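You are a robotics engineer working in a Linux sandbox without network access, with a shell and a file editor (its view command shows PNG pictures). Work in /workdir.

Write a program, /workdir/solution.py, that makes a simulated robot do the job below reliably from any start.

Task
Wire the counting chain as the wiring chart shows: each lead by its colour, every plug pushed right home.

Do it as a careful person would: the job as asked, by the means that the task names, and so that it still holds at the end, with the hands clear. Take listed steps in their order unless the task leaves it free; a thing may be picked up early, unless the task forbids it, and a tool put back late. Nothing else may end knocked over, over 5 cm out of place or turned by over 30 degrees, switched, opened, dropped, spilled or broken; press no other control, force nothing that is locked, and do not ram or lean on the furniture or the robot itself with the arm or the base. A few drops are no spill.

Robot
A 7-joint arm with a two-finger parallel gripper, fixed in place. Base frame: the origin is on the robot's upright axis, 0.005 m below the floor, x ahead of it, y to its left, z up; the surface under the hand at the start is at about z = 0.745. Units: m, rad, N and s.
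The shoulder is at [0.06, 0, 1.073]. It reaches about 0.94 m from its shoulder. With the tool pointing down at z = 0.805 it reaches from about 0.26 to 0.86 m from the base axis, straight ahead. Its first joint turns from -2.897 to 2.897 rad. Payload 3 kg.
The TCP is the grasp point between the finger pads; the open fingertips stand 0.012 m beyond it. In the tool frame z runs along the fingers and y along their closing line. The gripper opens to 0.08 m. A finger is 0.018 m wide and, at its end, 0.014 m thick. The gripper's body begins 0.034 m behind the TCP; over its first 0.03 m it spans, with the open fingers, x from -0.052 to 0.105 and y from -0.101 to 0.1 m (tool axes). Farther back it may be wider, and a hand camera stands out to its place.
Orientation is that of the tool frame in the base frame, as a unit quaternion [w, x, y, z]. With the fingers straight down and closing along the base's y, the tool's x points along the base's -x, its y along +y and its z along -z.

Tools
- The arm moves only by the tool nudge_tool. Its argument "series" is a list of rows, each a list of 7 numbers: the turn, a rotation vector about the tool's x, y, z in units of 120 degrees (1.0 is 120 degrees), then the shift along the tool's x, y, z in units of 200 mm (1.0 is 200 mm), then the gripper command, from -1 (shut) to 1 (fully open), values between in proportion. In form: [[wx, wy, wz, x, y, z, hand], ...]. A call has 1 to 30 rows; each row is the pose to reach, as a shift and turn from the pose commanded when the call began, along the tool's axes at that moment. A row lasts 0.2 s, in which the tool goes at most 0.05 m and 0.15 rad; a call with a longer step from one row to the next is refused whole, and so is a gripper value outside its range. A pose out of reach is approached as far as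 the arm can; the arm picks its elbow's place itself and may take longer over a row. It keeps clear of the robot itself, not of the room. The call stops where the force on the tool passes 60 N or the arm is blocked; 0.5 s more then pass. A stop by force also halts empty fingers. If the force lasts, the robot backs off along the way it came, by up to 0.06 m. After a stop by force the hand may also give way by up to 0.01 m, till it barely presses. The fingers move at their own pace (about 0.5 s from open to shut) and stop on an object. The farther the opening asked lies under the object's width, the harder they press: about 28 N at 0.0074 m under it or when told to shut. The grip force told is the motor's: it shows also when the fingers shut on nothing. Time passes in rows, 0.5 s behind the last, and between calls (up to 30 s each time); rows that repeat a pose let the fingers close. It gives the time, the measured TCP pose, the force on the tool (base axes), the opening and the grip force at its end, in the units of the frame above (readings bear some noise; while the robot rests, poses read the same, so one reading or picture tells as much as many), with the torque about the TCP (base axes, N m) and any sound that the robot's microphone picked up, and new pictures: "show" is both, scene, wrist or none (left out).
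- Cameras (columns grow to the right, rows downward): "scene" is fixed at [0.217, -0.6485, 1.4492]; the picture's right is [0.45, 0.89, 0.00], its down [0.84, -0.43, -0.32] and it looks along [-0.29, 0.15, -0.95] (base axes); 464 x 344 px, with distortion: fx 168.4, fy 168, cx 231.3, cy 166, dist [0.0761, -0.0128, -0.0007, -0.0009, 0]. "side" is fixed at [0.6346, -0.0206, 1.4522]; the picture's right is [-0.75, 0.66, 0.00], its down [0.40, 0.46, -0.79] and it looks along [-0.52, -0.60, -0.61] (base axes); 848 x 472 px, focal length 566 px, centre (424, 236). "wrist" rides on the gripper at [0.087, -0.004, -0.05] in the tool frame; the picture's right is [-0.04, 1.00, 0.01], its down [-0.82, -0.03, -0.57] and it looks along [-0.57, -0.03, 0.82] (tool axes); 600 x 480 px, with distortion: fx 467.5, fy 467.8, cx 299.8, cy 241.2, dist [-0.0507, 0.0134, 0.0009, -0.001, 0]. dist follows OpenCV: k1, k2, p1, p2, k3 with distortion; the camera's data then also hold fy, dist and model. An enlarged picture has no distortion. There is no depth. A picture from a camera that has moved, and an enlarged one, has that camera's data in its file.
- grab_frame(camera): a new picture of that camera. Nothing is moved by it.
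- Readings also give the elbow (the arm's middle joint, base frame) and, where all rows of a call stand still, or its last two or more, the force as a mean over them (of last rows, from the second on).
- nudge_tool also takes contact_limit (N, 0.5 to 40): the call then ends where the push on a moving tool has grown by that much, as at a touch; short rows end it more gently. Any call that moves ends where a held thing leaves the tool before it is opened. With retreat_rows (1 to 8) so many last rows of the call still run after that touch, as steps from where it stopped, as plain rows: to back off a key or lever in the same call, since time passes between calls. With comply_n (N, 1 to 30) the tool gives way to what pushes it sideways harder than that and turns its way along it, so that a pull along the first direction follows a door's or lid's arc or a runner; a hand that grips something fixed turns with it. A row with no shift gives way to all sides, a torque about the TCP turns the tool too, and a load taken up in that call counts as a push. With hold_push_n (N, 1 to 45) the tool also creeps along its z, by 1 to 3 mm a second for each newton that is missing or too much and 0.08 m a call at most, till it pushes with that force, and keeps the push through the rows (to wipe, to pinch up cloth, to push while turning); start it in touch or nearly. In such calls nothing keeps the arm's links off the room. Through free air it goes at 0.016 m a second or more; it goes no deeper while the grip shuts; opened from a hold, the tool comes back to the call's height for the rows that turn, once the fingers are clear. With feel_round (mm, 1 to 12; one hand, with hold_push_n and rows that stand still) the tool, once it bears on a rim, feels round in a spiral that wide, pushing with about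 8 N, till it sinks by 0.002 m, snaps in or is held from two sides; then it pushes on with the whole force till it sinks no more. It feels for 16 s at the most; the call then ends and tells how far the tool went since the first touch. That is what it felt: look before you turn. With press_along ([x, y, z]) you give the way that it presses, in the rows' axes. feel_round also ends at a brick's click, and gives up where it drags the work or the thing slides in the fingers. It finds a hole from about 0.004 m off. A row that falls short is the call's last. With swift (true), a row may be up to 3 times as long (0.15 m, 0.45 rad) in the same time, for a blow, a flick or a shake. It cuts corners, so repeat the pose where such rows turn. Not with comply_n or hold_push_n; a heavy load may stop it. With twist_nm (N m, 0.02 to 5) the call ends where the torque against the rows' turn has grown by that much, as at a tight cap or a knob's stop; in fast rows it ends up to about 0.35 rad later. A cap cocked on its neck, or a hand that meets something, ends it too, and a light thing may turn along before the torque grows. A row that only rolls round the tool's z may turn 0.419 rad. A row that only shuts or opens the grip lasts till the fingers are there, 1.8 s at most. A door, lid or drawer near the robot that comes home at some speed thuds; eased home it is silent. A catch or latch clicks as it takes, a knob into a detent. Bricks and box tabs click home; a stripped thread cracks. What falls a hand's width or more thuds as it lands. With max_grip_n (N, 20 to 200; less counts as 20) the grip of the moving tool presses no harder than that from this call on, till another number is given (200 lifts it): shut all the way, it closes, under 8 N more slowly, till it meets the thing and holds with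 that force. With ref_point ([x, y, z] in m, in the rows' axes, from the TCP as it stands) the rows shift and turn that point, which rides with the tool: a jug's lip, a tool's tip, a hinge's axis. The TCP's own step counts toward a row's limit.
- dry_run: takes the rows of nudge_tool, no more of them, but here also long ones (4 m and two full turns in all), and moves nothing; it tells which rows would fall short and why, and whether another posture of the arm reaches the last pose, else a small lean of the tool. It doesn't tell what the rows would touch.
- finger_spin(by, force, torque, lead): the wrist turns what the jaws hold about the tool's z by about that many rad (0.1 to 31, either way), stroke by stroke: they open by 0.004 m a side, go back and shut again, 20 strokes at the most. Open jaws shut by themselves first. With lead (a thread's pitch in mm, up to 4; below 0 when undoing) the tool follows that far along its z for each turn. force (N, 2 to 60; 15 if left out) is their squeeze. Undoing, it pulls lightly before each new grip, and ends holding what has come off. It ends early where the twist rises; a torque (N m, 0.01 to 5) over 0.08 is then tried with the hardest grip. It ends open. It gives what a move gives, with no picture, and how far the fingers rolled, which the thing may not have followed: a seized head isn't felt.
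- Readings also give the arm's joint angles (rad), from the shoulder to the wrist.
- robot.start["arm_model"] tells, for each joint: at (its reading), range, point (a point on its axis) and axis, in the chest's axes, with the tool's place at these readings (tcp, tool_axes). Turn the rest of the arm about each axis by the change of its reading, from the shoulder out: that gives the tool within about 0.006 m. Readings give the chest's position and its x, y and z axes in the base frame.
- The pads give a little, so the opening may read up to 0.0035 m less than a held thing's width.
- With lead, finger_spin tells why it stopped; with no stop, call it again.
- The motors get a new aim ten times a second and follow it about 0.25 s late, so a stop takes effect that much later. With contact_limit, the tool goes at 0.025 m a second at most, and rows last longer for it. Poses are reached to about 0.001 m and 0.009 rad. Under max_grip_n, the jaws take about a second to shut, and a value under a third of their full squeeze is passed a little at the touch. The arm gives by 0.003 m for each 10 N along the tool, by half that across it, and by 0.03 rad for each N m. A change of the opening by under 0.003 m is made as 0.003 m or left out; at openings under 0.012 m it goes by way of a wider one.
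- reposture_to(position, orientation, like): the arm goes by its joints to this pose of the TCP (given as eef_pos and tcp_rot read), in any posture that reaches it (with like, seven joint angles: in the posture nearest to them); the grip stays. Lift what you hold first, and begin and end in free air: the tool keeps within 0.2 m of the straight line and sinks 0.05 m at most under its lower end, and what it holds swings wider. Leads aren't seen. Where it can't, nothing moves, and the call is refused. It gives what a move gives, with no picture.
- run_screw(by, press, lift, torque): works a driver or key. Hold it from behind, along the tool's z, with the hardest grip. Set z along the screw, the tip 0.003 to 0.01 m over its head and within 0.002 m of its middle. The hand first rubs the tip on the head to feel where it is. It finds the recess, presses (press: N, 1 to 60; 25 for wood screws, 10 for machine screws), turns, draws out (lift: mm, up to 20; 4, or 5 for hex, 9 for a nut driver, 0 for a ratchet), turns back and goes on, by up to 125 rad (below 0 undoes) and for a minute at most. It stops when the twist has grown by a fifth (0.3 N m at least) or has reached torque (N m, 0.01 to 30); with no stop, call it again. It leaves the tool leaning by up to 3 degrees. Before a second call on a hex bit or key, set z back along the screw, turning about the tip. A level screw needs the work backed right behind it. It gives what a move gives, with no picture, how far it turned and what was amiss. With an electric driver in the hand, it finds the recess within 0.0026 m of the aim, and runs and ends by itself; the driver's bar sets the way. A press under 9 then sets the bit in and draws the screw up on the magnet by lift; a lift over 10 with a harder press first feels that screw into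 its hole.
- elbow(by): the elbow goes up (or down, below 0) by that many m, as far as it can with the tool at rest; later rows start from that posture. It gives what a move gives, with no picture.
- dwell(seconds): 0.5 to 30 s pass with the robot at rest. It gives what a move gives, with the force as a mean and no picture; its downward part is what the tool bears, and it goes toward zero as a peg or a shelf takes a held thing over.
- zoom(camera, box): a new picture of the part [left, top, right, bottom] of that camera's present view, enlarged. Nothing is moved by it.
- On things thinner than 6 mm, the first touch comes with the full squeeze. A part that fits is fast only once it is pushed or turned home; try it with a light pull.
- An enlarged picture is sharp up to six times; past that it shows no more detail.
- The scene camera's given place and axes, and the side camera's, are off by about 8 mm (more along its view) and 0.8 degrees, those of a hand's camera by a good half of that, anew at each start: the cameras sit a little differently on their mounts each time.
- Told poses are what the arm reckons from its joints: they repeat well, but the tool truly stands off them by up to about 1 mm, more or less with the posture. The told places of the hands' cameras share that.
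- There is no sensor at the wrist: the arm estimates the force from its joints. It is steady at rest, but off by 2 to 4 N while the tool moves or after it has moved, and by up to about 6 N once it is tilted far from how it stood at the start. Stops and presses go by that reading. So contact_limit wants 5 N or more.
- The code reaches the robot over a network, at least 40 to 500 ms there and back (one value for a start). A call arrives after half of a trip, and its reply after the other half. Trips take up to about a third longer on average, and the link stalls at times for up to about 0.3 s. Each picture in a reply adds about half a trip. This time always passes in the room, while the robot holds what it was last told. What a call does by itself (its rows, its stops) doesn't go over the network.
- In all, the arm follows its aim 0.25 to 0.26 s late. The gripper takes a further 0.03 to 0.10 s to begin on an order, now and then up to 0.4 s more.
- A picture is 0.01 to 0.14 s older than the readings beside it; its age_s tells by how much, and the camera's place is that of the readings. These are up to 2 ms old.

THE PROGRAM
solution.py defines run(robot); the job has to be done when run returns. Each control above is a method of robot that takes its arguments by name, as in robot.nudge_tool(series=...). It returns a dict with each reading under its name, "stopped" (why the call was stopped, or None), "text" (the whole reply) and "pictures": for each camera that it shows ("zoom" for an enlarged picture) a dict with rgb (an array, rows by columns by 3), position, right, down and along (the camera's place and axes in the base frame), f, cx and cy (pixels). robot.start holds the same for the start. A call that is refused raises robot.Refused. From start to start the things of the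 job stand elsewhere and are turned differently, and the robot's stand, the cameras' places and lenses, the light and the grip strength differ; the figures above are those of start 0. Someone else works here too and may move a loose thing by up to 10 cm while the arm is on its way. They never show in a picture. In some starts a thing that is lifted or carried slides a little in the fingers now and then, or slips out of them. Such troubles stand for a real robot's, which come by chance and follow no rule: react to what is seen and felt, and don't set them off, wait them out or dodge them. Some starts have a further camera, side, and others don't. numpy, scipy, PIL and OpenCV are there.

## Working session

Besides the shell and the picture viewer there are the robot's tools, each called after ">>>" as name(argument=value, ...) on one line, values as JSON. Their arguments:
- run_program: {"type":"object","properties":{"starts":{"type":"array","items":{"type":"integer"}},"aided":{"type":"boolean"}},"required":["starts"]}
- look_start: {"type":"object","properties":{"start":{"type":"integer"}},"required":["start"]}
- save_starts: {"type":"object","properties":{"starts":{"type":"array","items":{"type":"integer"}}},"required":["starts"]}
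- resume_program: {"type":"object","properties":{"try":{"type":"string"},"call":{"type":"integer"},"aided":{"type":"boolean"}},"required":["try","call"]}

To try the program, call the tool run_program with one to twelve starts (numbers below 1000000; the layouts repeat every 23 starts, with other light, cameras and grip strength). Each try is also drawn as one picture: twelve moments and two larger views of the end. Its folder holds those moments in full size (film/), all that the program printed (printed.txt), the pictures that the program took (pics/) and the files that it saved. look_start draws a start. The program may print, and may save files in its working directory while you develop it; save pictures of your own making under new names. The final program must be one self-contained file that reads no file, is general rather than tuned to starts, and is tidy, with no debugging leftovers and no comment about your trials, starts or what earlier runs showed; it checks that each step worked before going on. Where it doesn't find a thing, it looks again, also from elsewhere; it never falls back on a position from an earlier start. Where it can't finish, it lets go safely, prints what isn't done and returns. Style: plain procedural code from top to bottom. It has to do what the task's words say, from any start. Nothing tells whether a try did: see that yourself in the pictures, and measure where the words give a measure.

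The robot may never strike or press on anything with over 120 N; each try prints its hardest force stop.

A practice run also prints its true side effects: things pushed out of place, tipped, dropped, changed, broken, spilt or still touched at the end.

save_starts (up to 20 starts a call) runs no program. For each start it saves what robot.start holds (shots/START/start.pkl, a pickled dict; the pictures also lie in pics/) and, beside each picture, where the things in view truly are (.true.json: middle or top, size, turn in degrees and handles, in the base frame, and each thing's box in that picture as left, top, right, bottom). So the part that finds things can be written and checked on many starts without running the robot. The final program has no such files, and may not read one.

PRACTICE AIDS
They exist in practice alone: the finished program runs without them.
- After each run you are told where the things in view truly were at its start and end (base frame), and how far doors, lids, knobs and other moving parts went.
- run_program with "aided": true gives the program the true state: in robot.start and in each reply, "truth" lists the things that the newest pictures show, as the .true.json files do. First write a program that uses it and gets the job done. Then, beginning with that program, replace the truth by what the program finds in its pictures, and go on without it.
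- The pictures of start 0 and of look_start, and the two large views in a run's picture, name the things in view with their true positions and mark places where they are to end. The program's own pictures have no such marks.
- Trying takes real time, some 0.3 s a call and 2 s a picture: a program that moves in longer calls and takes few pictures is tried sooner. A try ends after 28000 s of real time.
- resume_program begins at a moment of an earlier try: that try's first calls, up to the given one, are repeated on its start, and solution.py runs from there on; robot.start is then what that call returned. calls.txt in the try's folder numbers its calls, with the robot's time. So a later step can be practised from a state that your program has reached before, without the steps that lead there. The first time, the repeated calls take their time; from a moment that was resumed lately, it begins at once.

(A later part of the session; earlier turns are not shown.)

```bash
cd /workdir && sed -n '/^def view_pose/,/^def lead_colours/p' solution.py | head -160; grep -n '#' solution.py | grep -v -- '-----' | cut -c1-130 | tail -22
```

```text
def view_pose(target, heading, tilt, distance):
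    """The tool pose that puts `target` in the middle of the wrist picture at that distance."""
    axes = tool_axes(heading, tilt)
    return target - axes @ (S["lens"] + distance * S["sight"]), axes


# ---------------------------------------------------------------- finding the rack

def ramp(value, low, high):
    return np.clip((value - low) / (high - low), 0, 1)


def case_colours(picture):
    """How much each pixel looks like each instrument's case: red, black, cream, blue, green."""
    image = cv2.GaussianBlur(balanced(picture["rgb"]), (0, 0), 1.0)
    red, green, blue = np.moveaxis(image, -1, 0)
    top = image.max(-1) + 0.08
    spread = np.ptp(image, axis=-1) / top
    return [ramp((red - np.maximum(green, blue)) / top, 0.1, 0.3),
            ramp(top, 0.85, 0.6) * ramp(spread, 0.35, 0.2),
            ramp(top, 0.7, 1.0) * ramp(spread, 0.45, 0.3) * (0.5 + 0.5 * ramp((green - blue) / top, 0.02, 0.08)),
            ramp((blue - red) / top, 0.12, 0.35),
            ramp((green - blue) / top, 0.03, 0.12) * ramp((green - red) / top, -0.02, 0.08)]


def guess_rack(pictures):
    """The rack pose, to a centimetre or two, that best explains the case colours in the pictures."""
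    maps = [case_colours(picture) for picture in pictures]

    def scores(poses):
        ahead = unit(poses[:, 2])
        along = np.cross(ahead, UP)
        origin = np.column_stack([poses[:, :2], np.full(len(poses), TABLE_GUESS)])
        total = np.zeros(len(poses))
        for box, (left, right) in enumerate(BOXES):
            spots = np.array([(u, v, w) for u in (left + 0.018, right - 0.018)
                              for v, w in ((0, 0.02), (0, 0.075), (0.015, BOX_TOP), (0.1, BOX_TOP))])
            points = (origin[:, None] + spots[:, :1] * along[:, None] + spots[:, 1:2] * ahead[:, None]
                      + spots[:, 2:] * UP)
            match, seen = np.zeros(len(poses)), np.full(len(poses), 2.0)
            for picture, colours in zip(pictures, maps):
                pixels = project(picture, points)
                visible = in_view(picture, pixels)
                index = np.rint(pixels * visible[..., None]).astype(int)
                match += (colours[box][index[..., 1], index[..., 0]] * visible).sum(1)
                seen += visible.sum(1)
            total += np.log(0.1 + match / seen)
        return np.exp(total / len(BOXES)) - 0.1

    azimuth, radius, skew = np.meshgrid(bearing(S["home"]) + np.arange(-1.4, 1.41, 0.04),
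                                        np.arange(0.5, 0.95, 0.035), np.arange(-0.7, 0.71, 0.1))
    poses = np.column_stack([(S["shoulder"][0] + radius * np.cos(azimuth)).ravel(),
                             (S["shoulder"][1] + radius * np.sin(azimuth)).ravel(), (azimuth + skew).ravel()])
    near = np.stack(np.meshgrid(*[np.linspace(-1, 1, 7)] * 3), -1).reshape(-1, 3) * [0.02, 0.02, 0.06]
    poses = (poses[np.argsort(-scores(poses))[:12], None] + near).reshape(-1, 3)
    score = scores(poses)
    x, y, facing = poses[np.argmax(score)]
    return np.array([x, y, TABLE_GUESS, facing]), score.max()


def find_rings(picture, rack):
    """Where a picture shows empty sockets, as points on the plane of the instruments' fronts."""
    pitch = 0.0005
    u, w = np.meshgrid(np.arange(-0.42, 0.42, pitch), np.arange(-0.03, 0.12, pitch))
    pixels = project(picture, on_bench(u, 0, w, rack))
    front = cv2.GaussianBlur(sample(picture["rgb"].mean(-1).astype(np.float32), pixels), (0, 0), 1.0)
    radius = np.hypot(*np.mgrid[-18:19, -18:19]) * pitch
    disc = (radius < 0.009).astype(np.float32)
    disc /= disc.sum()
    ring = cv2.GaussianBlur((radius > 0.0037).astype(np.float32), (0, 0), 1.6)
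    ring -= (ring * disc).sum()
    ring /= np.sqrt((ring ** 2 * disc).sum())
    variance = cv2.filter2D(front ** 2, -1, disc) - cv2.filter2D(front, -1, disc) ** 2
    match = cv2.filter2D(front, -1, ring * disc) / np.sqrt(np.maximum(variance, 0) + 4)
    peaks = (match > 0.85) & (match == ndimage.maximum_filter(match, 21)) & in_view(picture, pixels, 15)
    rings = []
    for row, column in np.argwhere(peaks[1:-1, 1:-1]) + 1:
        across, upward = match[row, column - 1:column + 2], match[row - 1:row + 2, column]
        du, dw = (0.5 * pitch * (m[0] - m[2]) / (m[0] - 2 * m[1] + m[2] - 1e-9) for m in (across, upward))
        rings.append(on_bench(u[row, column] + du, 0, w[row, column] + dw, rack))
    return np.array(rings).reshape(-1, 3)


def fit_rack(pictures, rack, table=TABLE_GUESS, table_error=0.02):
    """Fit the rack pose and the wrist camera's mount to the sockets seen. True if they agree."""
    sights = []
    for picture in pictures:
        place = camera_frame(picture)[0]
        rings = find_rings(picture, rack)
        for ring, pixel in zip(rings, project(picture, rings)):
            level = place + (ring - place) * (rack[2] + SOCKET_HEIGHT - place[2]) / (ring[2] - place[2])
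            sights.append((picture, pixel, level))
    if len(sights) < 10:
        return False
    levels = np.array([level for _, _, level in sights])

    def gaps(pose):
        return np.linalg.norm(levels[:, None] - on_bench(SOCKET_U, 0, SOCKET_HEIGHT, pose), axis=-1)

    trials = [np.r_[on_bench(u, v, 0, rack), rack[3] + turn] for u in np.arange(-0.12, 0.121, 0.008)
              for v in np.arange(-0.08, 0.081, 0.008) for turn in np.arange(-0.12, 0.121, 0.03)]
    rack = min(trials, key=lambda pose: np.minimum(gaps(pose).min(1), 0.03).sum())
    pairs = [(picture, pixel, gap.argmin()) for (picture, pixel, _), gap in zip(sights, gaps(rack))
             if gap.min() < 0.03]

    def misses(values):
        sockets = on_bench(SOCKET_U, 0, SOCKET_HEIGHT, values[:4])
        errors = [project(picture, sockets, values[4:])[socket] - pixel for picture, pixel, socket in pairs]
        return np.concatenate(errors + [(values[2:3] - table) / table_error, values[4:7] / 0.004, values[7:] / 0.008])

    fit = least_squares(misses, np.r_[rack, S["mount"]], loss="soft_l1", f_scale=2.0, x_scale=0.01)
    errors = np.linalg.norm(fit.fun[:-7].reshape(-1, 2), axis=1)
    good = [socket for (_, _, socket), error in zip(pairs, errors) if error < 3]
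    if len(good) < 10 or len(set(good)) < 7:
        return False
    S["rack"], S["mount"] = fit.x[:4], fit.x[4:]
    return True


def survey_rack(pictures):
    """Look the rack over where the pictures suggest it stands. True once its sockets are located."""
    rack, _ = guess_rack(pictures)
    if not travel(*view_pose(on_bench(0, 0.03, 0, rack), rack[3], 0.15, 0.55), slack=0.06):
        return False
    rack, score = guess_rack([look()] * 2 + pictures)
    if score < 0.4:
        return False
    views = []
    for u, turn, tilt, distance in ((0.0, 0.0, 0.0, 0.34), (-0.15, 0.7, 0.2, 0.30), (-0.2, 0.0, 0.45, 0.25),
                                    (0.15, -0.7, 0.2, 0.30), (0.2, 0.0, 0.45, 0.25)):
        if travel(*view_pose(on_bench(u, 0, SOCKET_HEIGHT, rack), rack[3] + turn, tilt, distance)):
            S["robot"].dwell(seconds=0.5)
            views.append(look())
    S["rack_views"] = views
    return fit_rack(views, rack) and fit_rack(views, S["rack"])


def find_rack():
    """Locate the rack from the fixed cameras, or else by sweeping the wrist camera round."""
    if survey_rack(list(S["robot"].start["pictures"].values())):
        return True
    for tilt in (0.2, 0.35):
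        sweep = []
        for azimuth in bearing(S["home"]) + np.array([-0.9, -0.3, 0.3, 0.9]):
            if travel(S["shoulder"] + 0.42 * unit(azimuth) + 0.05 * UP, tool_axes(azimuth, tilt)):
                sweep.append(look())
        if sweep and survey_rack(sweep):
            return True
    return False


# ---------------------------------------------------------------- finding leads and plugs

def lead_colours(picture):
24:# The wiring chart, as each lead's pair of sockets; and each lead's hue in degrees.
28:# A plug's place is the point of its axis where the coloured barrel meets the metal sleeve.
30:BARREL = 0.019  # from that place back to the barrel's shoulder
31:TAIL = 0.029  # ... back to where the cable begins
32:TIP = 0.022  # ... on to the pin's tip
33:SEATED = 0.0115  # ... on to the instrument's front, once it is home
35:PLAINLY_HOME = 0.0015  # a plug that is seen less than this short of its seat is home
36:NEARLY_HOME = 0.0035  # ... and up to this it may be, within the camera's error
38:# Leaning the hand by TILT keeps its camera off the table and its front off the instruments.
41:SLID_THROUGH = 0.023  # fingers that push a plug come this near an instrument only by sliding along the barrel
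42:BEHIND_PLUG = 0.058  # this far from an instrument, the fingers shut on the cable of a plug in it
43:PAST_PLUG = 0.039  # ... and they can push on to here only if there is no plug
47:HOIST_HEIGHT = 0.48  # a lead that is held by one plug hangs clear of the table
48:HANGS_BEHIND = 0.052  # ... this far behind the fingers
49:GIVE = 0.00035  # the arm gives by about so many metres to each newton
50:TAUT = 9.0  # a pull of so many newtons means that a lead is caught
53:# The table map has one cell per millimetre.
56:S = {}  # what is known about the robot and the bench
834:        # The cable swings about a point further back; the plug is laid down nearly in line with it.
954:        # A plug that can't be made out is taken to lie where its cable ends.
1245:            break  # the plug has shifted in the fingers
1385:    S["plugged"], S["heard"] = set(), set()  # the sockets that have a plug, and those where it was heard to snap in
```

```bash
cd /workdir && md5sum solution.py && wc -l solution.py && python3 -c "import ast;ast.parse(open('solution.py').read());print('ok')" && grep -n -i -E "truth|open\(|pickle|dbg" solution.py | head
```

```text
1c1ffe4da8a2c59c8d4bb86d9e3b7f7b  solution.py
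1425 solution.py
ok
```

>>> run_program(starts=[4001,4002,4003,4004,4005,4006,4007,4008,4009,4010,4011,4012])

```text
start 4001: the program ran to its end; ended at 1037 s after 451 calls; force stops 0; side effects: none; picture: runs/033_start4001/film.png
truly, at the start (base frame, m): red lead middle [0.609, 0.015, 0.739]; red plug middle [0.594, 0.24, 0.743], turned -117.0 degrees; red plug middle [0.613, -0.21, 0.743], turned -11.0 degrees; yellow lead middle [0.633, 0.208, 0.739]; yellow plug middle [0.616, 0.43, 0.743], turned -93.0 degrees; yellow plug middle [0.644, -0.017, 0.743], turned 163.0 degrees; blue lead middle [0.496, 0.029, 0.739]; blue plug middle [0.513, 0.247, 0.743], turned -160.0 degrees; blue plug middle [0.538, -0.185, 0.743], turned 29.0 degrees; green lead middle [0.575, 0.189, 0.739]; green plug middle [0.556, 0.413, 0.743], turned -85.0 degrees; green plug middle [0.594, -0.035, 0.743], turned 0.0 degrees
truly, at the end (base frame, m): red lead middle [0.633, 0.395, 0.755]; red plug middle [0.753, 0.445, 0.781], turned -71.0 degrees; red plug middle [0.747, 0.348, 0.781], turned 118.0 degrees; yellow lead middle [0.63, 0.168, 0.756]; yellow plug middle [0.729, 0.059, 0.781], turned 73.0 degrees; yellow plug middle [0.743, 0.282, 0.781], turned 87.0 degrees; blue lead middle [0.622, 0.112, 0.757]; blue plug middle [0.725, -0.007, 0.781], turned -74.0 degrees; blue plug middle [0.738, 0.203, 0.781], turned 112.0 degrees; green lead middle [0.623, 0.017, 0.756]; green plug middle [0.734, 0.137, 0.781], turned -93.0 degrees; green plug middle [0.719, -0.104, 0.781], turned -158.0 degrees

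start 4002: the program ran to its end; ended at 1376 s after 643 calls; force stops 0; side effects: none; picture: runs/033_start4002/film.png
truly, at the start (base frame, m): red lead middle [0.113, -0.612, 0.748]; red plug middle [0.334, -0.618, 0.752], turned 142.0 degrees; red plug middle [-0.11, -0.607, 0.752], turned 89.0 degrees; yellow lead middle [0.219, -0.669, 0.748]; yellow plug middle [0.444, -0.653, 0.752], turned -94.0 degrees; yellow plug middle [-0.005, -0.686, 0.752], turned -115.0 degrees; blue lead middle [0.128, -0.439, 0.748]; blue plug middle [0.353, -0.456, 0.752], turned 70.0 degrees; blue plug middle [-0.097, -0.427, 0.752], turned -43.0 degrees; green lead middle [0.284, -0.564, 0.748]; green plug middle [0.506, -0.544, 0.752], turned -133.0 degrees; green plug middle [0.074, -0.634, 0.752], turned -157.0 degrees; sample vial middle [-0.587, -0.553, 0.989], turned 120.0 degrees
truly, at the end (base frame, m): red lead middle [0.403, -0.572, 0.763]; red plug middle [0.463, -0.685, 0.79], turned -117.0 degrees; red plug middle [0.366, -0.692, 0.79], turned -176.0 degrees; yellow lead middle [0.176, -0.599, 0.766]; yellow plug middle [0.077, -0.711, 0.79], turned 3.0 degrees; yellow plug middle [0.301, -0.696, 0.79], turned 4.0 degrees; blue lead middle [0.102, -0.601, 0.765]; blue plug middle [0.222, -0.702, 0.79], turned -121.0 degrees; blue plug middle [0.011, -0.716, 0.79], turned -177.0 degrees; green lead middle [0.027, -0.611, 0.766]; green plug middle [0.156, -0.706, 0.79], turned -9.0 degrees; green plug middle [-0.086, -0.722, 0.79], turned 98.0 degrees

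start 4003: the program ran to its end; ended at 1542 s after 878 calls; force stops 0; side effects: none; picture: runs/033_start4003/film.png
truly, at the start (base frame, m): red lead middle [0.571, -0.401, 0.746]; red plug middle [0.776, -0.31, 0.749], turned -100.0 degrees; red plug middle [0.387, -0.528, 0.749], turned 110.0 degrees; yellow lead middle [0.668, -0.341, 0.745]; yellow plug middle [0.827, -0.186, 0.749], turned -69.0 degrees; yellow plug middle [0.566, -0.528, 0.749], turned -174.0 degrees; blue lead middle [0.542, -0.216, 0.745]; blue plug middle [0.7, -0.101, 0.749], turned -102.0 degrees; blue plug middle [0.401, -0.369, 0.749], turned -84.0 degrees; green lead middle [0.578, -0.332, 0.745]; green plug middle [0.708, -0.214, 0.749], turned -175.0 degrees; green plug middle [0.421, -0.445, 0.749], turned 176.0 degrees
truly, at the end (base frame, m): red lead middle [0.728, -0.209, 0.766]; red plug middle [0.851, -0.249, 0.787], turned -134.0 degrees; red plug middle [0.784, -0.319, 0.787], turned 11.0 degrees; yellow lead middle [0.592, -0.372, 0.762]; yellow plug middle [0.583, -0.528, 0.787], turned -134.0 degrees; yellow plug middle [0.738, -0.367, 0.787], turned -133.0 degrees; blue lead middle [0.529, -0.429, 0.763]; blue plug middle [0.537, -0.576, 0.787], turned 25.0 degrees; blue plug middle [0.683, -0.424, 0.787], turned 115.0 degrees; green lead middle [0.48, -0.489, 0.763]; green plug middle [0.47, -0.645, 0.787], turned 38.0 degrees; green plug middle [0.638, -0.471, 0.787], turned 76.0 degrees

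start 4004: the program ran to its end; ended at 825 s after 404 calls; force stops 0; side effects: none; picture: runs/033_start4004/film.png
truly, at the start (base frame, m): red lead middle [-0.048, -0.547, 0.745]; red plug middle [0.169, -0.561, 0.749], turned -100.0 degrees; red plug middle [-0.256, -0.61, 0.749], turned -92.0 degrees; yellow lead middle [0.059, -0.613, 0.745]; yellow plug middle [0.273, -0.613, 0.749], turned 118.0 degrees; yellow plug middle [-0.129, -0.676, 0.749], turned -64.0 degrees; blue lead middle [-0.056, -0.504, 0.747]; blue plug middle [0.166, -0.505, 0.749], turned -91.0 degrees; blue plug middle [-0.274, -0.503, 0.749], turned 125.0 degrees; green lead middle [0.213, -0.695, 0.745]; green plug middle [0.428, -0.649, 0.749], turned 139.0 degrees; green plug middle [0.0, -0.651, 0.749], turned -119.0 degrees
truly, at the end (base frame, m): red lead middle [0.308, -0.61, 0.762]; red plug middle [0.359, -0.731, 0.787], turned -84.0 degrees; red plug middle [0.262, -0.725, 0.787], turned 139.0 degrees; yellow lead middle [0.085, -0.604, 0.762]; yellow plug middle [-0.027, -0.704, 0.787], turned -18.0 degrees; yellow plug middle [0.197, -0.72, 0.787], turned 97.0 degrees; blue lead middle [0.023, -0.598, 0.764]; blue plug middle [-0.093, -0.699, 0.787], turned -23.0 degrees; blue plug middle [0.118, -0.714, 0.787], turned 40.0 degrees; green lead middle [-0.062, -0.597, 0.76]; green plug middle [-0.189, -0.692, 0.787], turned -78.0 degrees; green plug middle [0.052, -0.709, 0.787], turned -4.0 degrees

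start 4005: the program ran to its end; ended at 1274 s after 770 calls; force stops 0; side effects: none; picture: runs/033_start4005/film.png
truly, at the start (base frame, m): red lead middle [0.665, 0.011, 0.751]; red plug middle [0.706, 0.232, 0.756], turned -1.0 degrees; red plug middle [0.625, -0.211, 0.756], turned -171.0 degrees; yellow lead middle [0.624, 0.149, 0.752]; yellow plug middle [0.687, 0.32, 0.756], turned -77.0 degrees; yellow plug middle [0.723, -0.031, 0.756], turned -50.0 degrees; blue lead middle [0.515, 0.027, 0.752]; blue plug middle [0.459, 0.24, 0.756], turned 5.0 degrees; blue plug middle [0.491, -0.179, 0.756], turned 157.0 degrees; green lead middle [0.531, 0.141, 0.753]; green plug middle [0.54, 0.352, 0.756], turned -165.0 degrees; green plug middle [0.437, -0.059, 0.756], turned -37.0 degrees
truly, at the end (base frame, m): red lead middle [0.672, 0.352, 0.767]; red plug middle [0.789, 0.398, 0.794], turned -125.0 degrees; red plug middle [0.779, 0.301, 0.793], turned 169.0 degrees; yellow lead middle [0.654, 0.127, 0.77]; yellow plug middle [0.748, 0.013, 0.794], turned 59.0 degrees; yellow plug middle [0.772, 0.236, 0.794], turned 84.0 degrees; blue lead middle [0.645, 0.06, 0.769]; blue plug middle [0.763, 0.157, 0.793], turned 11.0 degrees; blue plug middle [0.741, -0.053, 0.793], turned -128.0 degrees; green lead middle [0.641, -0.025, 0.768]; green plug middle [0.731, -0.149, 0.793], turned 26.0 degrees; green plug middle [0.756, 0.092, 0.793], turned 171.0 degrees

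start 4006: the program ran to its end; ended at 955 s after 459 calls; force stops 0; side effects: none; picture: runs/033_start4006/film.png
truly, at the start (base frame, m): red lead middle [0.61, 0.146, 0.743]; red plug middle [0.658, 0.359, 0.748], turned -139.0 degrees; red plug middle [0.616, -0.062, 0.748], turned -152.0 degrees; yellow lead middle [0.686, 0.311, 0.743]; yellow plug middle [0.704, 0.535, 0.748], turned 99.0 degrees; yellow plug middle [0.635, 0.094, 0.748], turned -30.0 degrees; blue lead middle [0.518, 0.169, 0.745]; blue plug middle [0.464, 0.386, 0.748], turned -117.0 degrees; blue plug middle [0.576, -0.046, 0.748], turned -154.0 degrees; green lead middle [0.512, 0.196, 0.746]; green plug middle [0.534, 0.414, 0.748], turned -180.0 degrees; green plug middle [0.514, -0.025, 0.748], turned 5.0 degrees; sample vial middle [0.56, -0.517, 0.985], turned -108.0 degrees
truly, at the end (base frame, m): red lead middle [0.597, 0.482, 0.761]; red plug middle [0.71, 0.546, 0.786], turned -26.0 degrees; red plug middle [0.718, 0.449, 0.785], turned 158.0 degrees; yellow lead middle [0.625, 0.256, 0.762]; yellow plug middle [0.723, 0.383, 0.786], turned -85.0 degrees; yellow plug middle [0.74, 0.16, 0.785], turned -160.0 degrees; blue lead middle [0.629, 0.184, 0.762]; blue plug middle [0.729, 0.304, 0.785], turned -85.0 degrees; blue plug middle [0.746, 0.094, 0.785], turned 173.0 degrees; green lead middle [0.643, 0.101, 0.762]; green plug middle [0.753, -0.003, 0.786], turned -7.0 degrees; green plug middle [0.734, 0.238, 0.785], turned 146.0 degrees

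start 4007: the program ran to its end; ended at 929 s after 472 calls; force stops 0; side effects: none; picture: runs/033_start4007/film.png
truly, at the start (base frame, m): red lead middle [0.646, 0.248, 0.743]; red plug middle [0.677, 0.471, 0.747], turned -10.0 degrees; red plug middle [0.614, 0.025, 0.747], turned 176.0 degrees; yellow lead middle [0.683, 0.091, 0.744]; yellow plug middle [0.691, 0.311, 0.747], turned -85.0 degrees; yellow plug middle [0.738, -0.106, 0.747], turned -128.0 degrees; blue lead middle [0.55, 0.099, 0.743]; blue plug middle [0.449, 0.268, 0.747], turned -100.0 degrees; blue plug middle [0.543, -0.119, 0.747], turned -20.0 degrees; green lead middle [0.663, 0.073, 0.743]; green plug middle [0.713, 0.29, 0.747], turned 74.0 degrees; green plug middle [0.663, -0.144, 0.747], turned -145.0 degrees
truly, at the end (base frame, m): red lead middle [0.673, 0.364, 0.761]; red plug middle [0.788, 0.324, 0.785], turned -8.0 degrees; red plug middle [0.793, 0.421, 0.785], turned 129.0 degrees; yellow lead middle [0.673, 0.151, 0.76]; yellow plug middle [0.785, 0.258, 0.785], turned -93.0 degrees; yellow plug middle [0.774, 0.034, 0.785], turned -108.0 degrees; blue lead middle [0.665, 0.081, 0.76]; blue plug middle [0.77, -0.032, 0.785], turned 1.0 degrees; blue plug middle [0.781, 0.179, 0.785], turned 150.0 degrees; green lead middle [0.668, -0.007, 0.759]; green plug middle [0.778, 0.113, 0.785], turned 52.0 degrees; green plug middle [0.765, -0.129, 0.785], turned -173.0 degrees

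start 4008: the program ran to its end; ended at 1128 s after 500 calls; force stops 0; side effects: none; picture: runs/033_start4008/film.png
truly, at the start (base frame, m): red lead middle [0.609, 0.163, 0.753]; red plug middle [0.602, 0.384, 0.756], turned -15.0 degrees; red plug middle [0.588, -0.059, 0.756], turned 118.0 degrees; yellow lead middle [0.7, 0.331, 0.752]; yellow plug middle [0.66, 0.548, 0.756], turned -84.0 degrees; yellow plug middle [0.709, 0.107, 0.756], turned 179.0 degrees; blue lead middle [0.58, 0.071, 0.754]; blue plug middle [0.508, 0.283, 0.756], turned -145.0 degrees; blue plug middle [0.645, -0.14, 0.756], turned -6.0 degrees; green lead middle [0.65, 0.267, 0.753]; green plug middle [0.754, 0.464, 0.756], turned -124.0 degrees; green plug middle [0.627, 0.056, 0.756], turned -74.0 degrees
truly, at the end (base frame, m): red lead middle [0.651, 0.382, 0.769]; red plug middle [0.763, 0.345, 0.794], turned -75.0 degrees; red plug middle [0.769, 0.442, 0.794], turned 112.0 degrees; yellow lead middle [0.647, 0.168, 0.767]; yellow plug middle [0.759, 0.279, 0.794], turned -62.0 degrees; yellow plug middle [0.746, 0.056, 0.794], turned -97.0 degrees; blue lead middle [0.64, 0.093, 0.77]; blue plug middle [0.754, 0.2, 0.794], turned -9.0 degrees; blue plug middle [0.742, -0.01, 0.794], turned 161.0 degrees; green lead middle [0.64, 0.019, 0.769]; green plug middle [0.736, -0.107, 0.794], turned 67.0 degrees; green plug middle [0.75, 0.134, 0.794], turned 172.0 degrees

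start 4009: the program ran to its end; ended at 1349 s after 740 calls; force stops 0; side effects: none; picture: runs/033_start4009/film.png
truly, at the start (base frame, m): red lead middle [0.631, 0.104, 0.748]; red plug middle [0.696, 0.301, 0.752], turned -51.0 degrees; red plug middle [0.686, -0.093, 0.752], turned 2.0 degrees; yellow lead middle [0.723, 0.214, 0.748]; yellow plug middle [0.688, 0.436, 0.752], turned 4.0 degrees; yellow plug middle [0.759, -0.008, 0.752], turned -5.0 degrees; blue lead middle [0.478, 0.055, 0.748]; blue plug middle [0.523, 0.264, 0.752], turned -36.0 degrees; blue plug middle [0.549, -0.145, 0.752], turned -147.0 degrees; green lead middle [0.565, 0.251, 0.748]; green plug middle [0.591, 0.475, 0.752], turned -158.0 degrees; green plug middle [0.54, 0.028, 0.752], turned -14.0 degrees
truly, at the end (base frame, m): red lead middle [0.626, 0.414, 0.765]; red plug middle [0.735, 0.485, 0.79], turned 81.0 degrees; red plug middle [0.742, 0.388, 0.79], turned -123.0 degrees; yellow lead middle [0.65, 0.199, 0.772]; yellow plug middle [0.764, 0.099, 0.79], turned 94.0 degrees; yellow plug middle [0.747, 0.322, 0.79], turned 95.0 degrees; blue lead middle [0.654, 0.128, 0.764]; blue plug middle [0.769, 0.033, 0.79], turned 48.0 degrees; blue plug middle [0.753, 0.243, 0.79], turned -139.0 degrees; green lead middle [0.665, 0.045, 0.767]; green plug middle [0.776, -0.064, 0.79], turned 105.0 degrees; green plug middle [0.758, 0.177, 0.79], turned -171.0 degrees

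start 4010: the program ran to its end; ended at 921 s after 450 calls; force stops 0; side effects: none; picture: runs/033_start4010/film.png
truly, at the start (base frame, m): red lead middle [0.039, -0.66, 0.753]; red plug middle [0.26, -0.699, 0.756], turned 85.0 degrees; red plug middle [-0.17, -0.595, 0.756], turned 94.0 degrees; yellow lead middle [0.095, -0.656, 0.752]; yellow plug middle [0.315, -0.639, 0.756], turned -96.0 degrees; yellow plug middle [-0.127, -0.676, 0.756], turned 94.0 degrees; blue lead middle [0.07, -0.414, 0.752]; blue plug middle [0.286, -0.435, 0.756], turned 75.0 degrees; blue plug middle [-0.11, -0.499, 0.756], turned -56.0 degrees; green lead middle [0.182, -0.558, 0.752]; green plug middle [0.39, -0.504, 0.756], turned 125.0 degrees; green plug middle [-0.029, -0.51, 0.756], turned -129.0 degrees
truly, at the end (base frame, m): red lead middle [0.393, -0.619, 0.77]; red plug middle [0.447, -0.74, 0.794], turned -172.0 degrees; red plug middle [0.351, -0.733, 0.794], turned 138.0 degrees; yellow lead middle [0.172, -0.614, 0.768]; yellow plug middle [0.285, -0.728, 0.794], turned -26.0 degrees; yellow plug middle [0.061, -0.712, 0.794], turned 27.0 degrees; blue lead middle [0.103, -0.605, 0.772]; blue plug middle [-0.004, -0.707, 0.794], turned -66.0 degrees; blue plug middle [0.206, -0.722, 0.794], turned 34.0 degrees; green lead middle [0.02, -0.604, 0.77]; green plug middle [0.14, -0.717, 0.794], turned 177.0 degrees; green plug middle [-0.101, -0.7, 0.794], turned 131.0 degrees

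start 4011: the program ran to its end; ended at 980 s after 431 calls; force stops 0; side effects: none; picture: runs/033_start4011/film.png
truly, at the start (base frame, m): red lead middle [0.582, 0.107, 0.745]; red plug middle [0.612, 0.318, 0.749], turned -45.0 degrees; red plug middle [0.606, -0.116, 0.749], turned -160.0 degrees; yellow lead middle [0.705, 0.149, 0.745]; yellow plug middle [0.631, 0.339, 0.749], turned -123.0 degrees; yellow plug middle [0.644, -0.054, 0.749], turned -34.0 degrees; blue lead middle [0.557, 0.259, 0.746]; blue plug middle [0.605, 0.472, 0.749], turned -180.0 degrees; blue plug middle [0.52, 0.045, 0.749], turned -177.0 degrees; green lead middle [0.567, 0.349, 0.745]; green plug middle [0.599, 0.571, 0.749], turned -101.0 degrees; green plug middle [0.554, 0.127, 0.749], turned -16.0 degrees
truly, at the end (base frame, m): red lead middle [0.617, 0.44, 0.763]; red plug middle [0.734, 0.498, 0.787], turned 49.0 degrees; red plug middle [0.737, 0.401, 0.787], turned 158.0 degrees; yellow lead middle [0.637, 0.221, 0.761]; yellow plug middle [0.74, 0.335, 0.787], turned -57.0 degrees; yellow plug middle [0.747, 0.112, 0.787], turned 153.0 degrees; blue lead middle [0.637, 0.145, 0.761]; blue plug middle [0.749, 0.046, 0.787], turned 110.0 degrees; blue plug middle [0.742, 0.256, 0.787], turned 150.0 degrees; green lead middle [0.644, 0.064, 0.763]; green plug middle [0.752, -0.051, 0.787], turned -112.0 degrees; green plug middle [0.744, 0.19, 0.787], turned 152.0 degrees

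start 4012: the program ran to its end; ended at 1046 s after 448 calls; force stops 0; side effects: none; picture: runs/033_start4012/film.png
truly, at the start (base frame, m): red lead middle [0.55, 0.109, 0.736]; red plug middle [0.615, 0.317, 0.74], turned 126.0 degrees; red plug middle [0.565, -0.111, 0.74], turned 29.0 degrees; yellow lead middle [0.711, 0.147, 0.736]; yellow plug middle [0.689, 0.366, 0.74], turned -14.0 degrees; yellow plug middle [0.634, -0.023, 0.74], turned -84.0 degrees; blue lead middle [0.419, 0.23, 0.736]; blue plug middle [0.359, 0.415, 0.74], turned 1.0 degrees; blue plug middle [0.441, 0.033, 0.74], turned -133.0 degrees; green lead middle [0.482, 0.229, 0.736]; green plug middle [0.488, 0.436, 0.74], turned -152.0 degrees; green plug middle [0.517, 0.034, 0.74], turned 13.0 degrees
truly, at the end (base frame, m): red lead middle [0.594, 0.41, 0.753]; red plug middle [0.711, 0.465, 0.778], turned -3.0 degrees; red plug middle [0.713, 0.368, 0.778], turned 139.0 degrees; yellow lead middle [0.611, 0.184, 0.751]; yellow plug middle [0.719, 0.078, 0.778], turned 35.0 degrees; yellow plug middle [0.714, 0.302, 0.778], turned 121.0 degrees; blue lead middle [0.608, 0.11, 0.753]; blue plug middle [0.716, 0.223, 0.778], turned 21.0 degrees; blue plug middle [0.72, 0.012, 0.778], turned 145.0 degrees; green lead middle [0.615, 0.031, 0.757]; green plug middle [0.722, -0.085, 0.778], turned -2.0 degrees; green plug middle [0.717, 0.157, 0.778], turned 130.0 degrees
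```

```bash
cd /workdir && md5sum solution.py && ls runs/033_start4001 && for d in runs/033_start40*; do echo "== $d: $(wc -c < $d/printed.txt 2>/dev/null) bytes"; cat $d/printed.txt 2>/dev/null | head -10; done; head -c 1500 runs/033_start4003/calls.txt; echo; grep -il -E "thud" runs/033_start40*/calls.txt
```

```text
1c1ffe4da8a2c59c8d4bb86d9e3b7f7b  solution.py
calls.txt
film
film.png
pics
printed.txt
solution.py
== runs/033_start4001: 0 bytes
== runs/033_start4002: 0 bytes
== runs/033_start4003: 0 bytes
== runs/033_start4004: 0 bytes
== runs/033_start4005: 0 bytes
== runs/033_start4006: 0 bytes
== runs/033_start4007: 0 bytes
== runs/033_start4008: 0 bytes
== runs/033_start4009: 0 bytes
== runs/033_start4010: 0 bytes
== runs/033_start4011: 0 bytes
== runs/033_start4012: 0 bytes
1 2.8 s reposture_to
2 2.9 s grab_frame
3 5.4 s reposture_to
4 6.5 s dwell
5 6.5 s grab_frame
6 8.2 s reposture_to
7 9.3 s dwell
8 9.3 s grab_frame
9 11.6 s reposture_to
10 12.7 s dwell
11 12.7 s grab_frame
12 14.5 s reposture_to
13 15.6 s dwell
14 15.7 s grab_frame
15 17.9 s reposture_to
16 18.9 s dwell
17 19.0 s grab_frame
18 23.2 s reposture_to
19 23.3 s grab_frame
20 26.0 s reposture_to
21 26.1 s grab_frame
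22 29.7 s reposture_to
23 31.2 s reposture_to
24 32.5 s nudge_tool
25 36.7 s nudge_tool
26 38.9 s nudge_tool
27 41.2 s reposture_to
28 41.3 s grab_frame
29 43.3 s reposture_to
30 43.4 s grab_frame
31 47.7 s reposture_to
32 47.8 s grab_frame
33 50.0 s reposture_to
34 52.3 s reposture_to
35 53.4 s nudge_tool
36 53.5 s grab_frame
37 54.8 s nudge_tool
38 59.4 s nudge_tool
39 60.2 s nudge_tool
40 61.8 s nudge_tool
41 63.3 s nudge_tool
42 64.3 s nudge_tool
43 69.1 s nudge_tool
44 78.4 s nudge_tool
45 79.8 s reposture_to
46 89.5 s nudge_tool
47 90.7 s reposture_to
48 98.6 s nudge_tool
49 106.5 s nudge_tool
50 107.9 s reposture_to
51 110.0 s nudge_tool
52 113.8 s nudge_tool
53 120.8 s nudge_tool
54 130.1 s nudge_tool
55 131.4 s reposture_to
56 136.0 s nudge_tool
57 137.2 s nudge_tool
58 138.4 s nudge_tool
59 139.5 s nudge_tool
60 140.7 s nudge_tool
61 141.9 s nudge_tool
62 143.1 s nudge_tool
63 144.3 s nudge_tool
64 145.4 s nudge_tool
65 146.6 s nudge_tool
66 147.8 s nudge_tool
67 148.9 s nudge_tool
68 150.1 s nudge_tool
69 151.4 s nudge_tool
70 152.9 s nudge_tool
71 154.8 s n
```

View /workdir/runs/033_start4003/film.png

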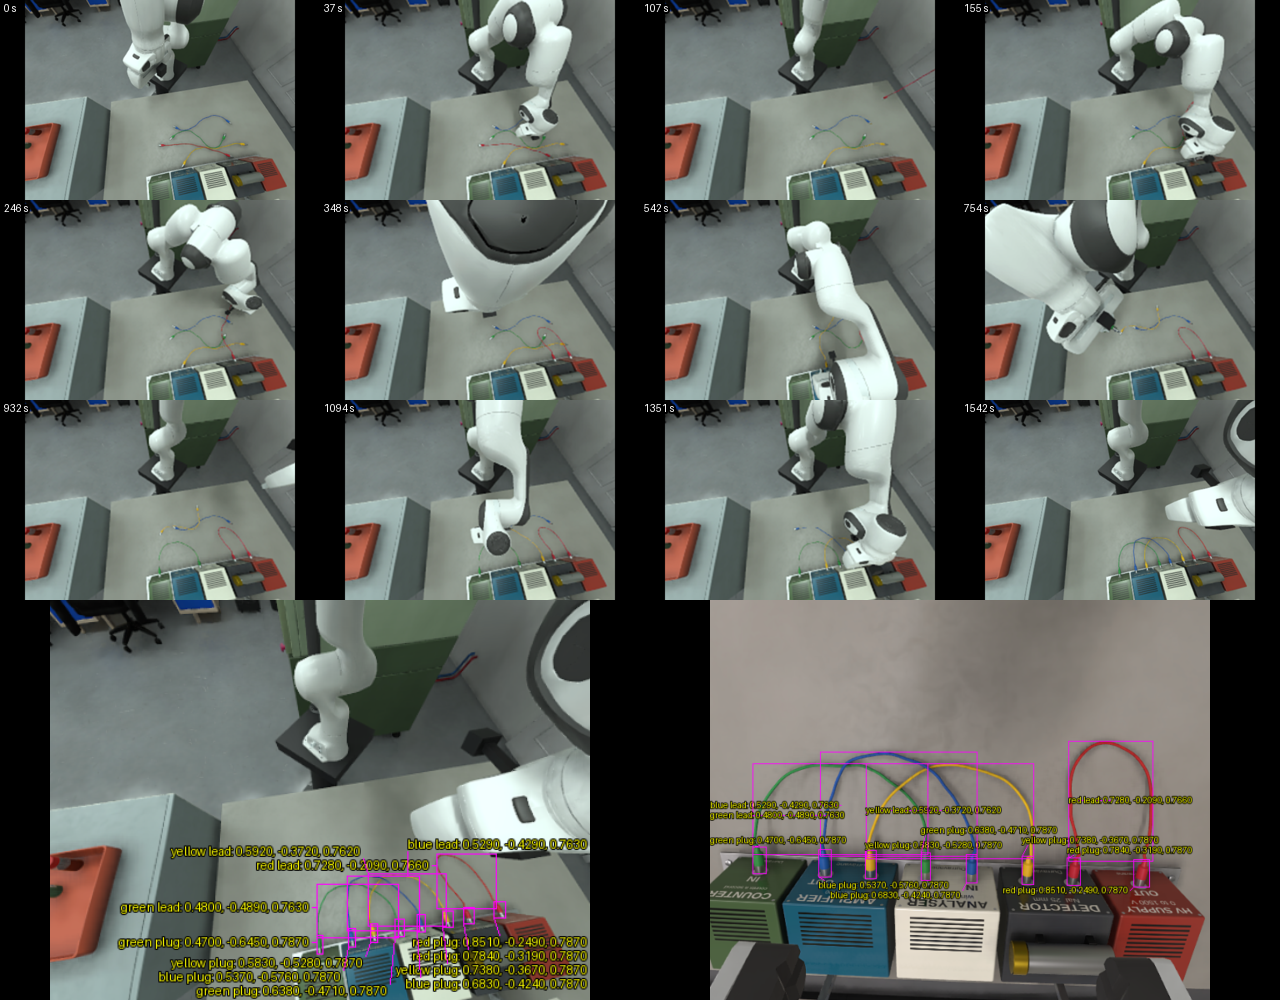

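```bash
cd /workdir && cat > /tmp/chk.py <<'E'
import numpy as np
D={
4001:"0.753 0.445 0.747 0.348 0.729 0.059 0.743 0.282 0.725 -0.007 0.738 0.203 0.734 0.137 0.719 -0.104",
4002:"0.463 -0.685 0.366 -0.692 0.077 -0.711 0.301 -0.696 0.222 -0.702 0.011 -0.716 0.156 -0.706 -0.086 -0.722",
4003:"0.851 -0.249 0.784 -0.319 0.583 -0.528 0.738 -0.367 0.537 -0.576 0.683 -0.424 0.47 -0.645 0.638 -0.471",
4004:"0.359 -0.731 0.262 -0.725 -0.027 -0.704 0.197 -0.72 -0.093 -0.699 0.118 -0.714 -0.189 -0.692 0.052 -0.709",
4005:"0.789 0.398 0.779 0.301 0.748 0.013 0.772 0.236 0.763 0.157 0.741 -0.053 0.731 -0.149 0.756 0.092",
4006:"0.71 0.546 0.718 0.449 0.723 0.383 0.74 0.16 0.729 0.304 0.746 0.094 0.753 -0.003 0.734 0.238",
4007:"0.788 0.324 0.793 0.421 0.785 0.258 0.774 0.034 0.77 -0.032 0.781 0.179 0.778 0.113 0.765 -0.129",
4008:"0.763 0.345 0.769 0.442 0.759 0.279 0.746 0.056 0.754 0.2 0.742 -0.01 0.736 -0.107 0.75 0.134",
4009:"0.735 0.485 0.742 0.388 0.764 0.099 0.747 0.322 0.769 0.033 0.753 0.243 0.776 -0.064 0.758 0.177",
4010:"0.447 -0.74 0.351 -0.733 0.285 -0.728 0.061 -0.712 -0.004 -0.707 0.206 -0.722 0.14 -0.717 -0.101 -0.7",
4011:"0.734 0.498 0.737 0.401 0.74 0.335 0.747 0.112 0.749 0.046 0.742 0.256 0.752 -0.051 0.744 0.19",
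4012:"0.711 0.465 0.713 0.368 0.719 0.078 0.714 0.302 0.716 0.223 0.72 0.012 0.722 -0.085 0.717 0.157"}
for k,s in D.items():
    P=np.array(s.split(),float).reshape(8,2); c=P.mean(0)
    u,n=np.linalg.svd(P-c)[2]
    if (P[0]-c)@u>0:u=-u
    a=(P-c)@u;o=np.argsort(a)
    print(k,''.join('rryybbgg'[i] for i in o),'off line mm %.1f'%(abs((P-c)@n).max()*1e3),np.round(np.diff(a[o])*1e3))
E
python3 /tmp/chk.py
```

```text
4001 rrybgybg off line mm 0.1 [97. 66. 79. 66. 78. 66. 97.]
4002 rrybgybg off line mm 0.5 [97. 65. 79. 66. 79. 66. 97.]
4003 rrybgybg off line mm 0.3 [97. 66. 79. 65. 79. 66. 96.]
4004 rrybgybg off line mm 0.5 [97. 65. 79. 66. 79. 66. 96.]
4005 rrybgybg off line mm 0.4 [98. 65. 80. 65. 79. 66. 97.]
4006 rrybgybg off line mm 0.5 [97. 66. 79. 66. 78. 66. 97.]
4007 rrybgybg off line mm 0.4 [97. 66. 79. 66. 79. 66. 97.]
4008 rrybgybg off line mm 0.4 [97. 66. 79. 66. 78. 66. 97.]
4009 rrybgybg off line mm 0.2 [97. 66. 79. 66. 78. 66. 97.]
4010 rrybgybg off line mm 0.5 [96. 66. 79. 66. 79. 65. 97.]
4011 rrybgybg off line mm 0.5 [97. 66. 79. 66. 78. 66. 97.]
4012 rrybgybg off line mm 0.2 [97. 66. 79. 66. 79. 66. 97.]
```

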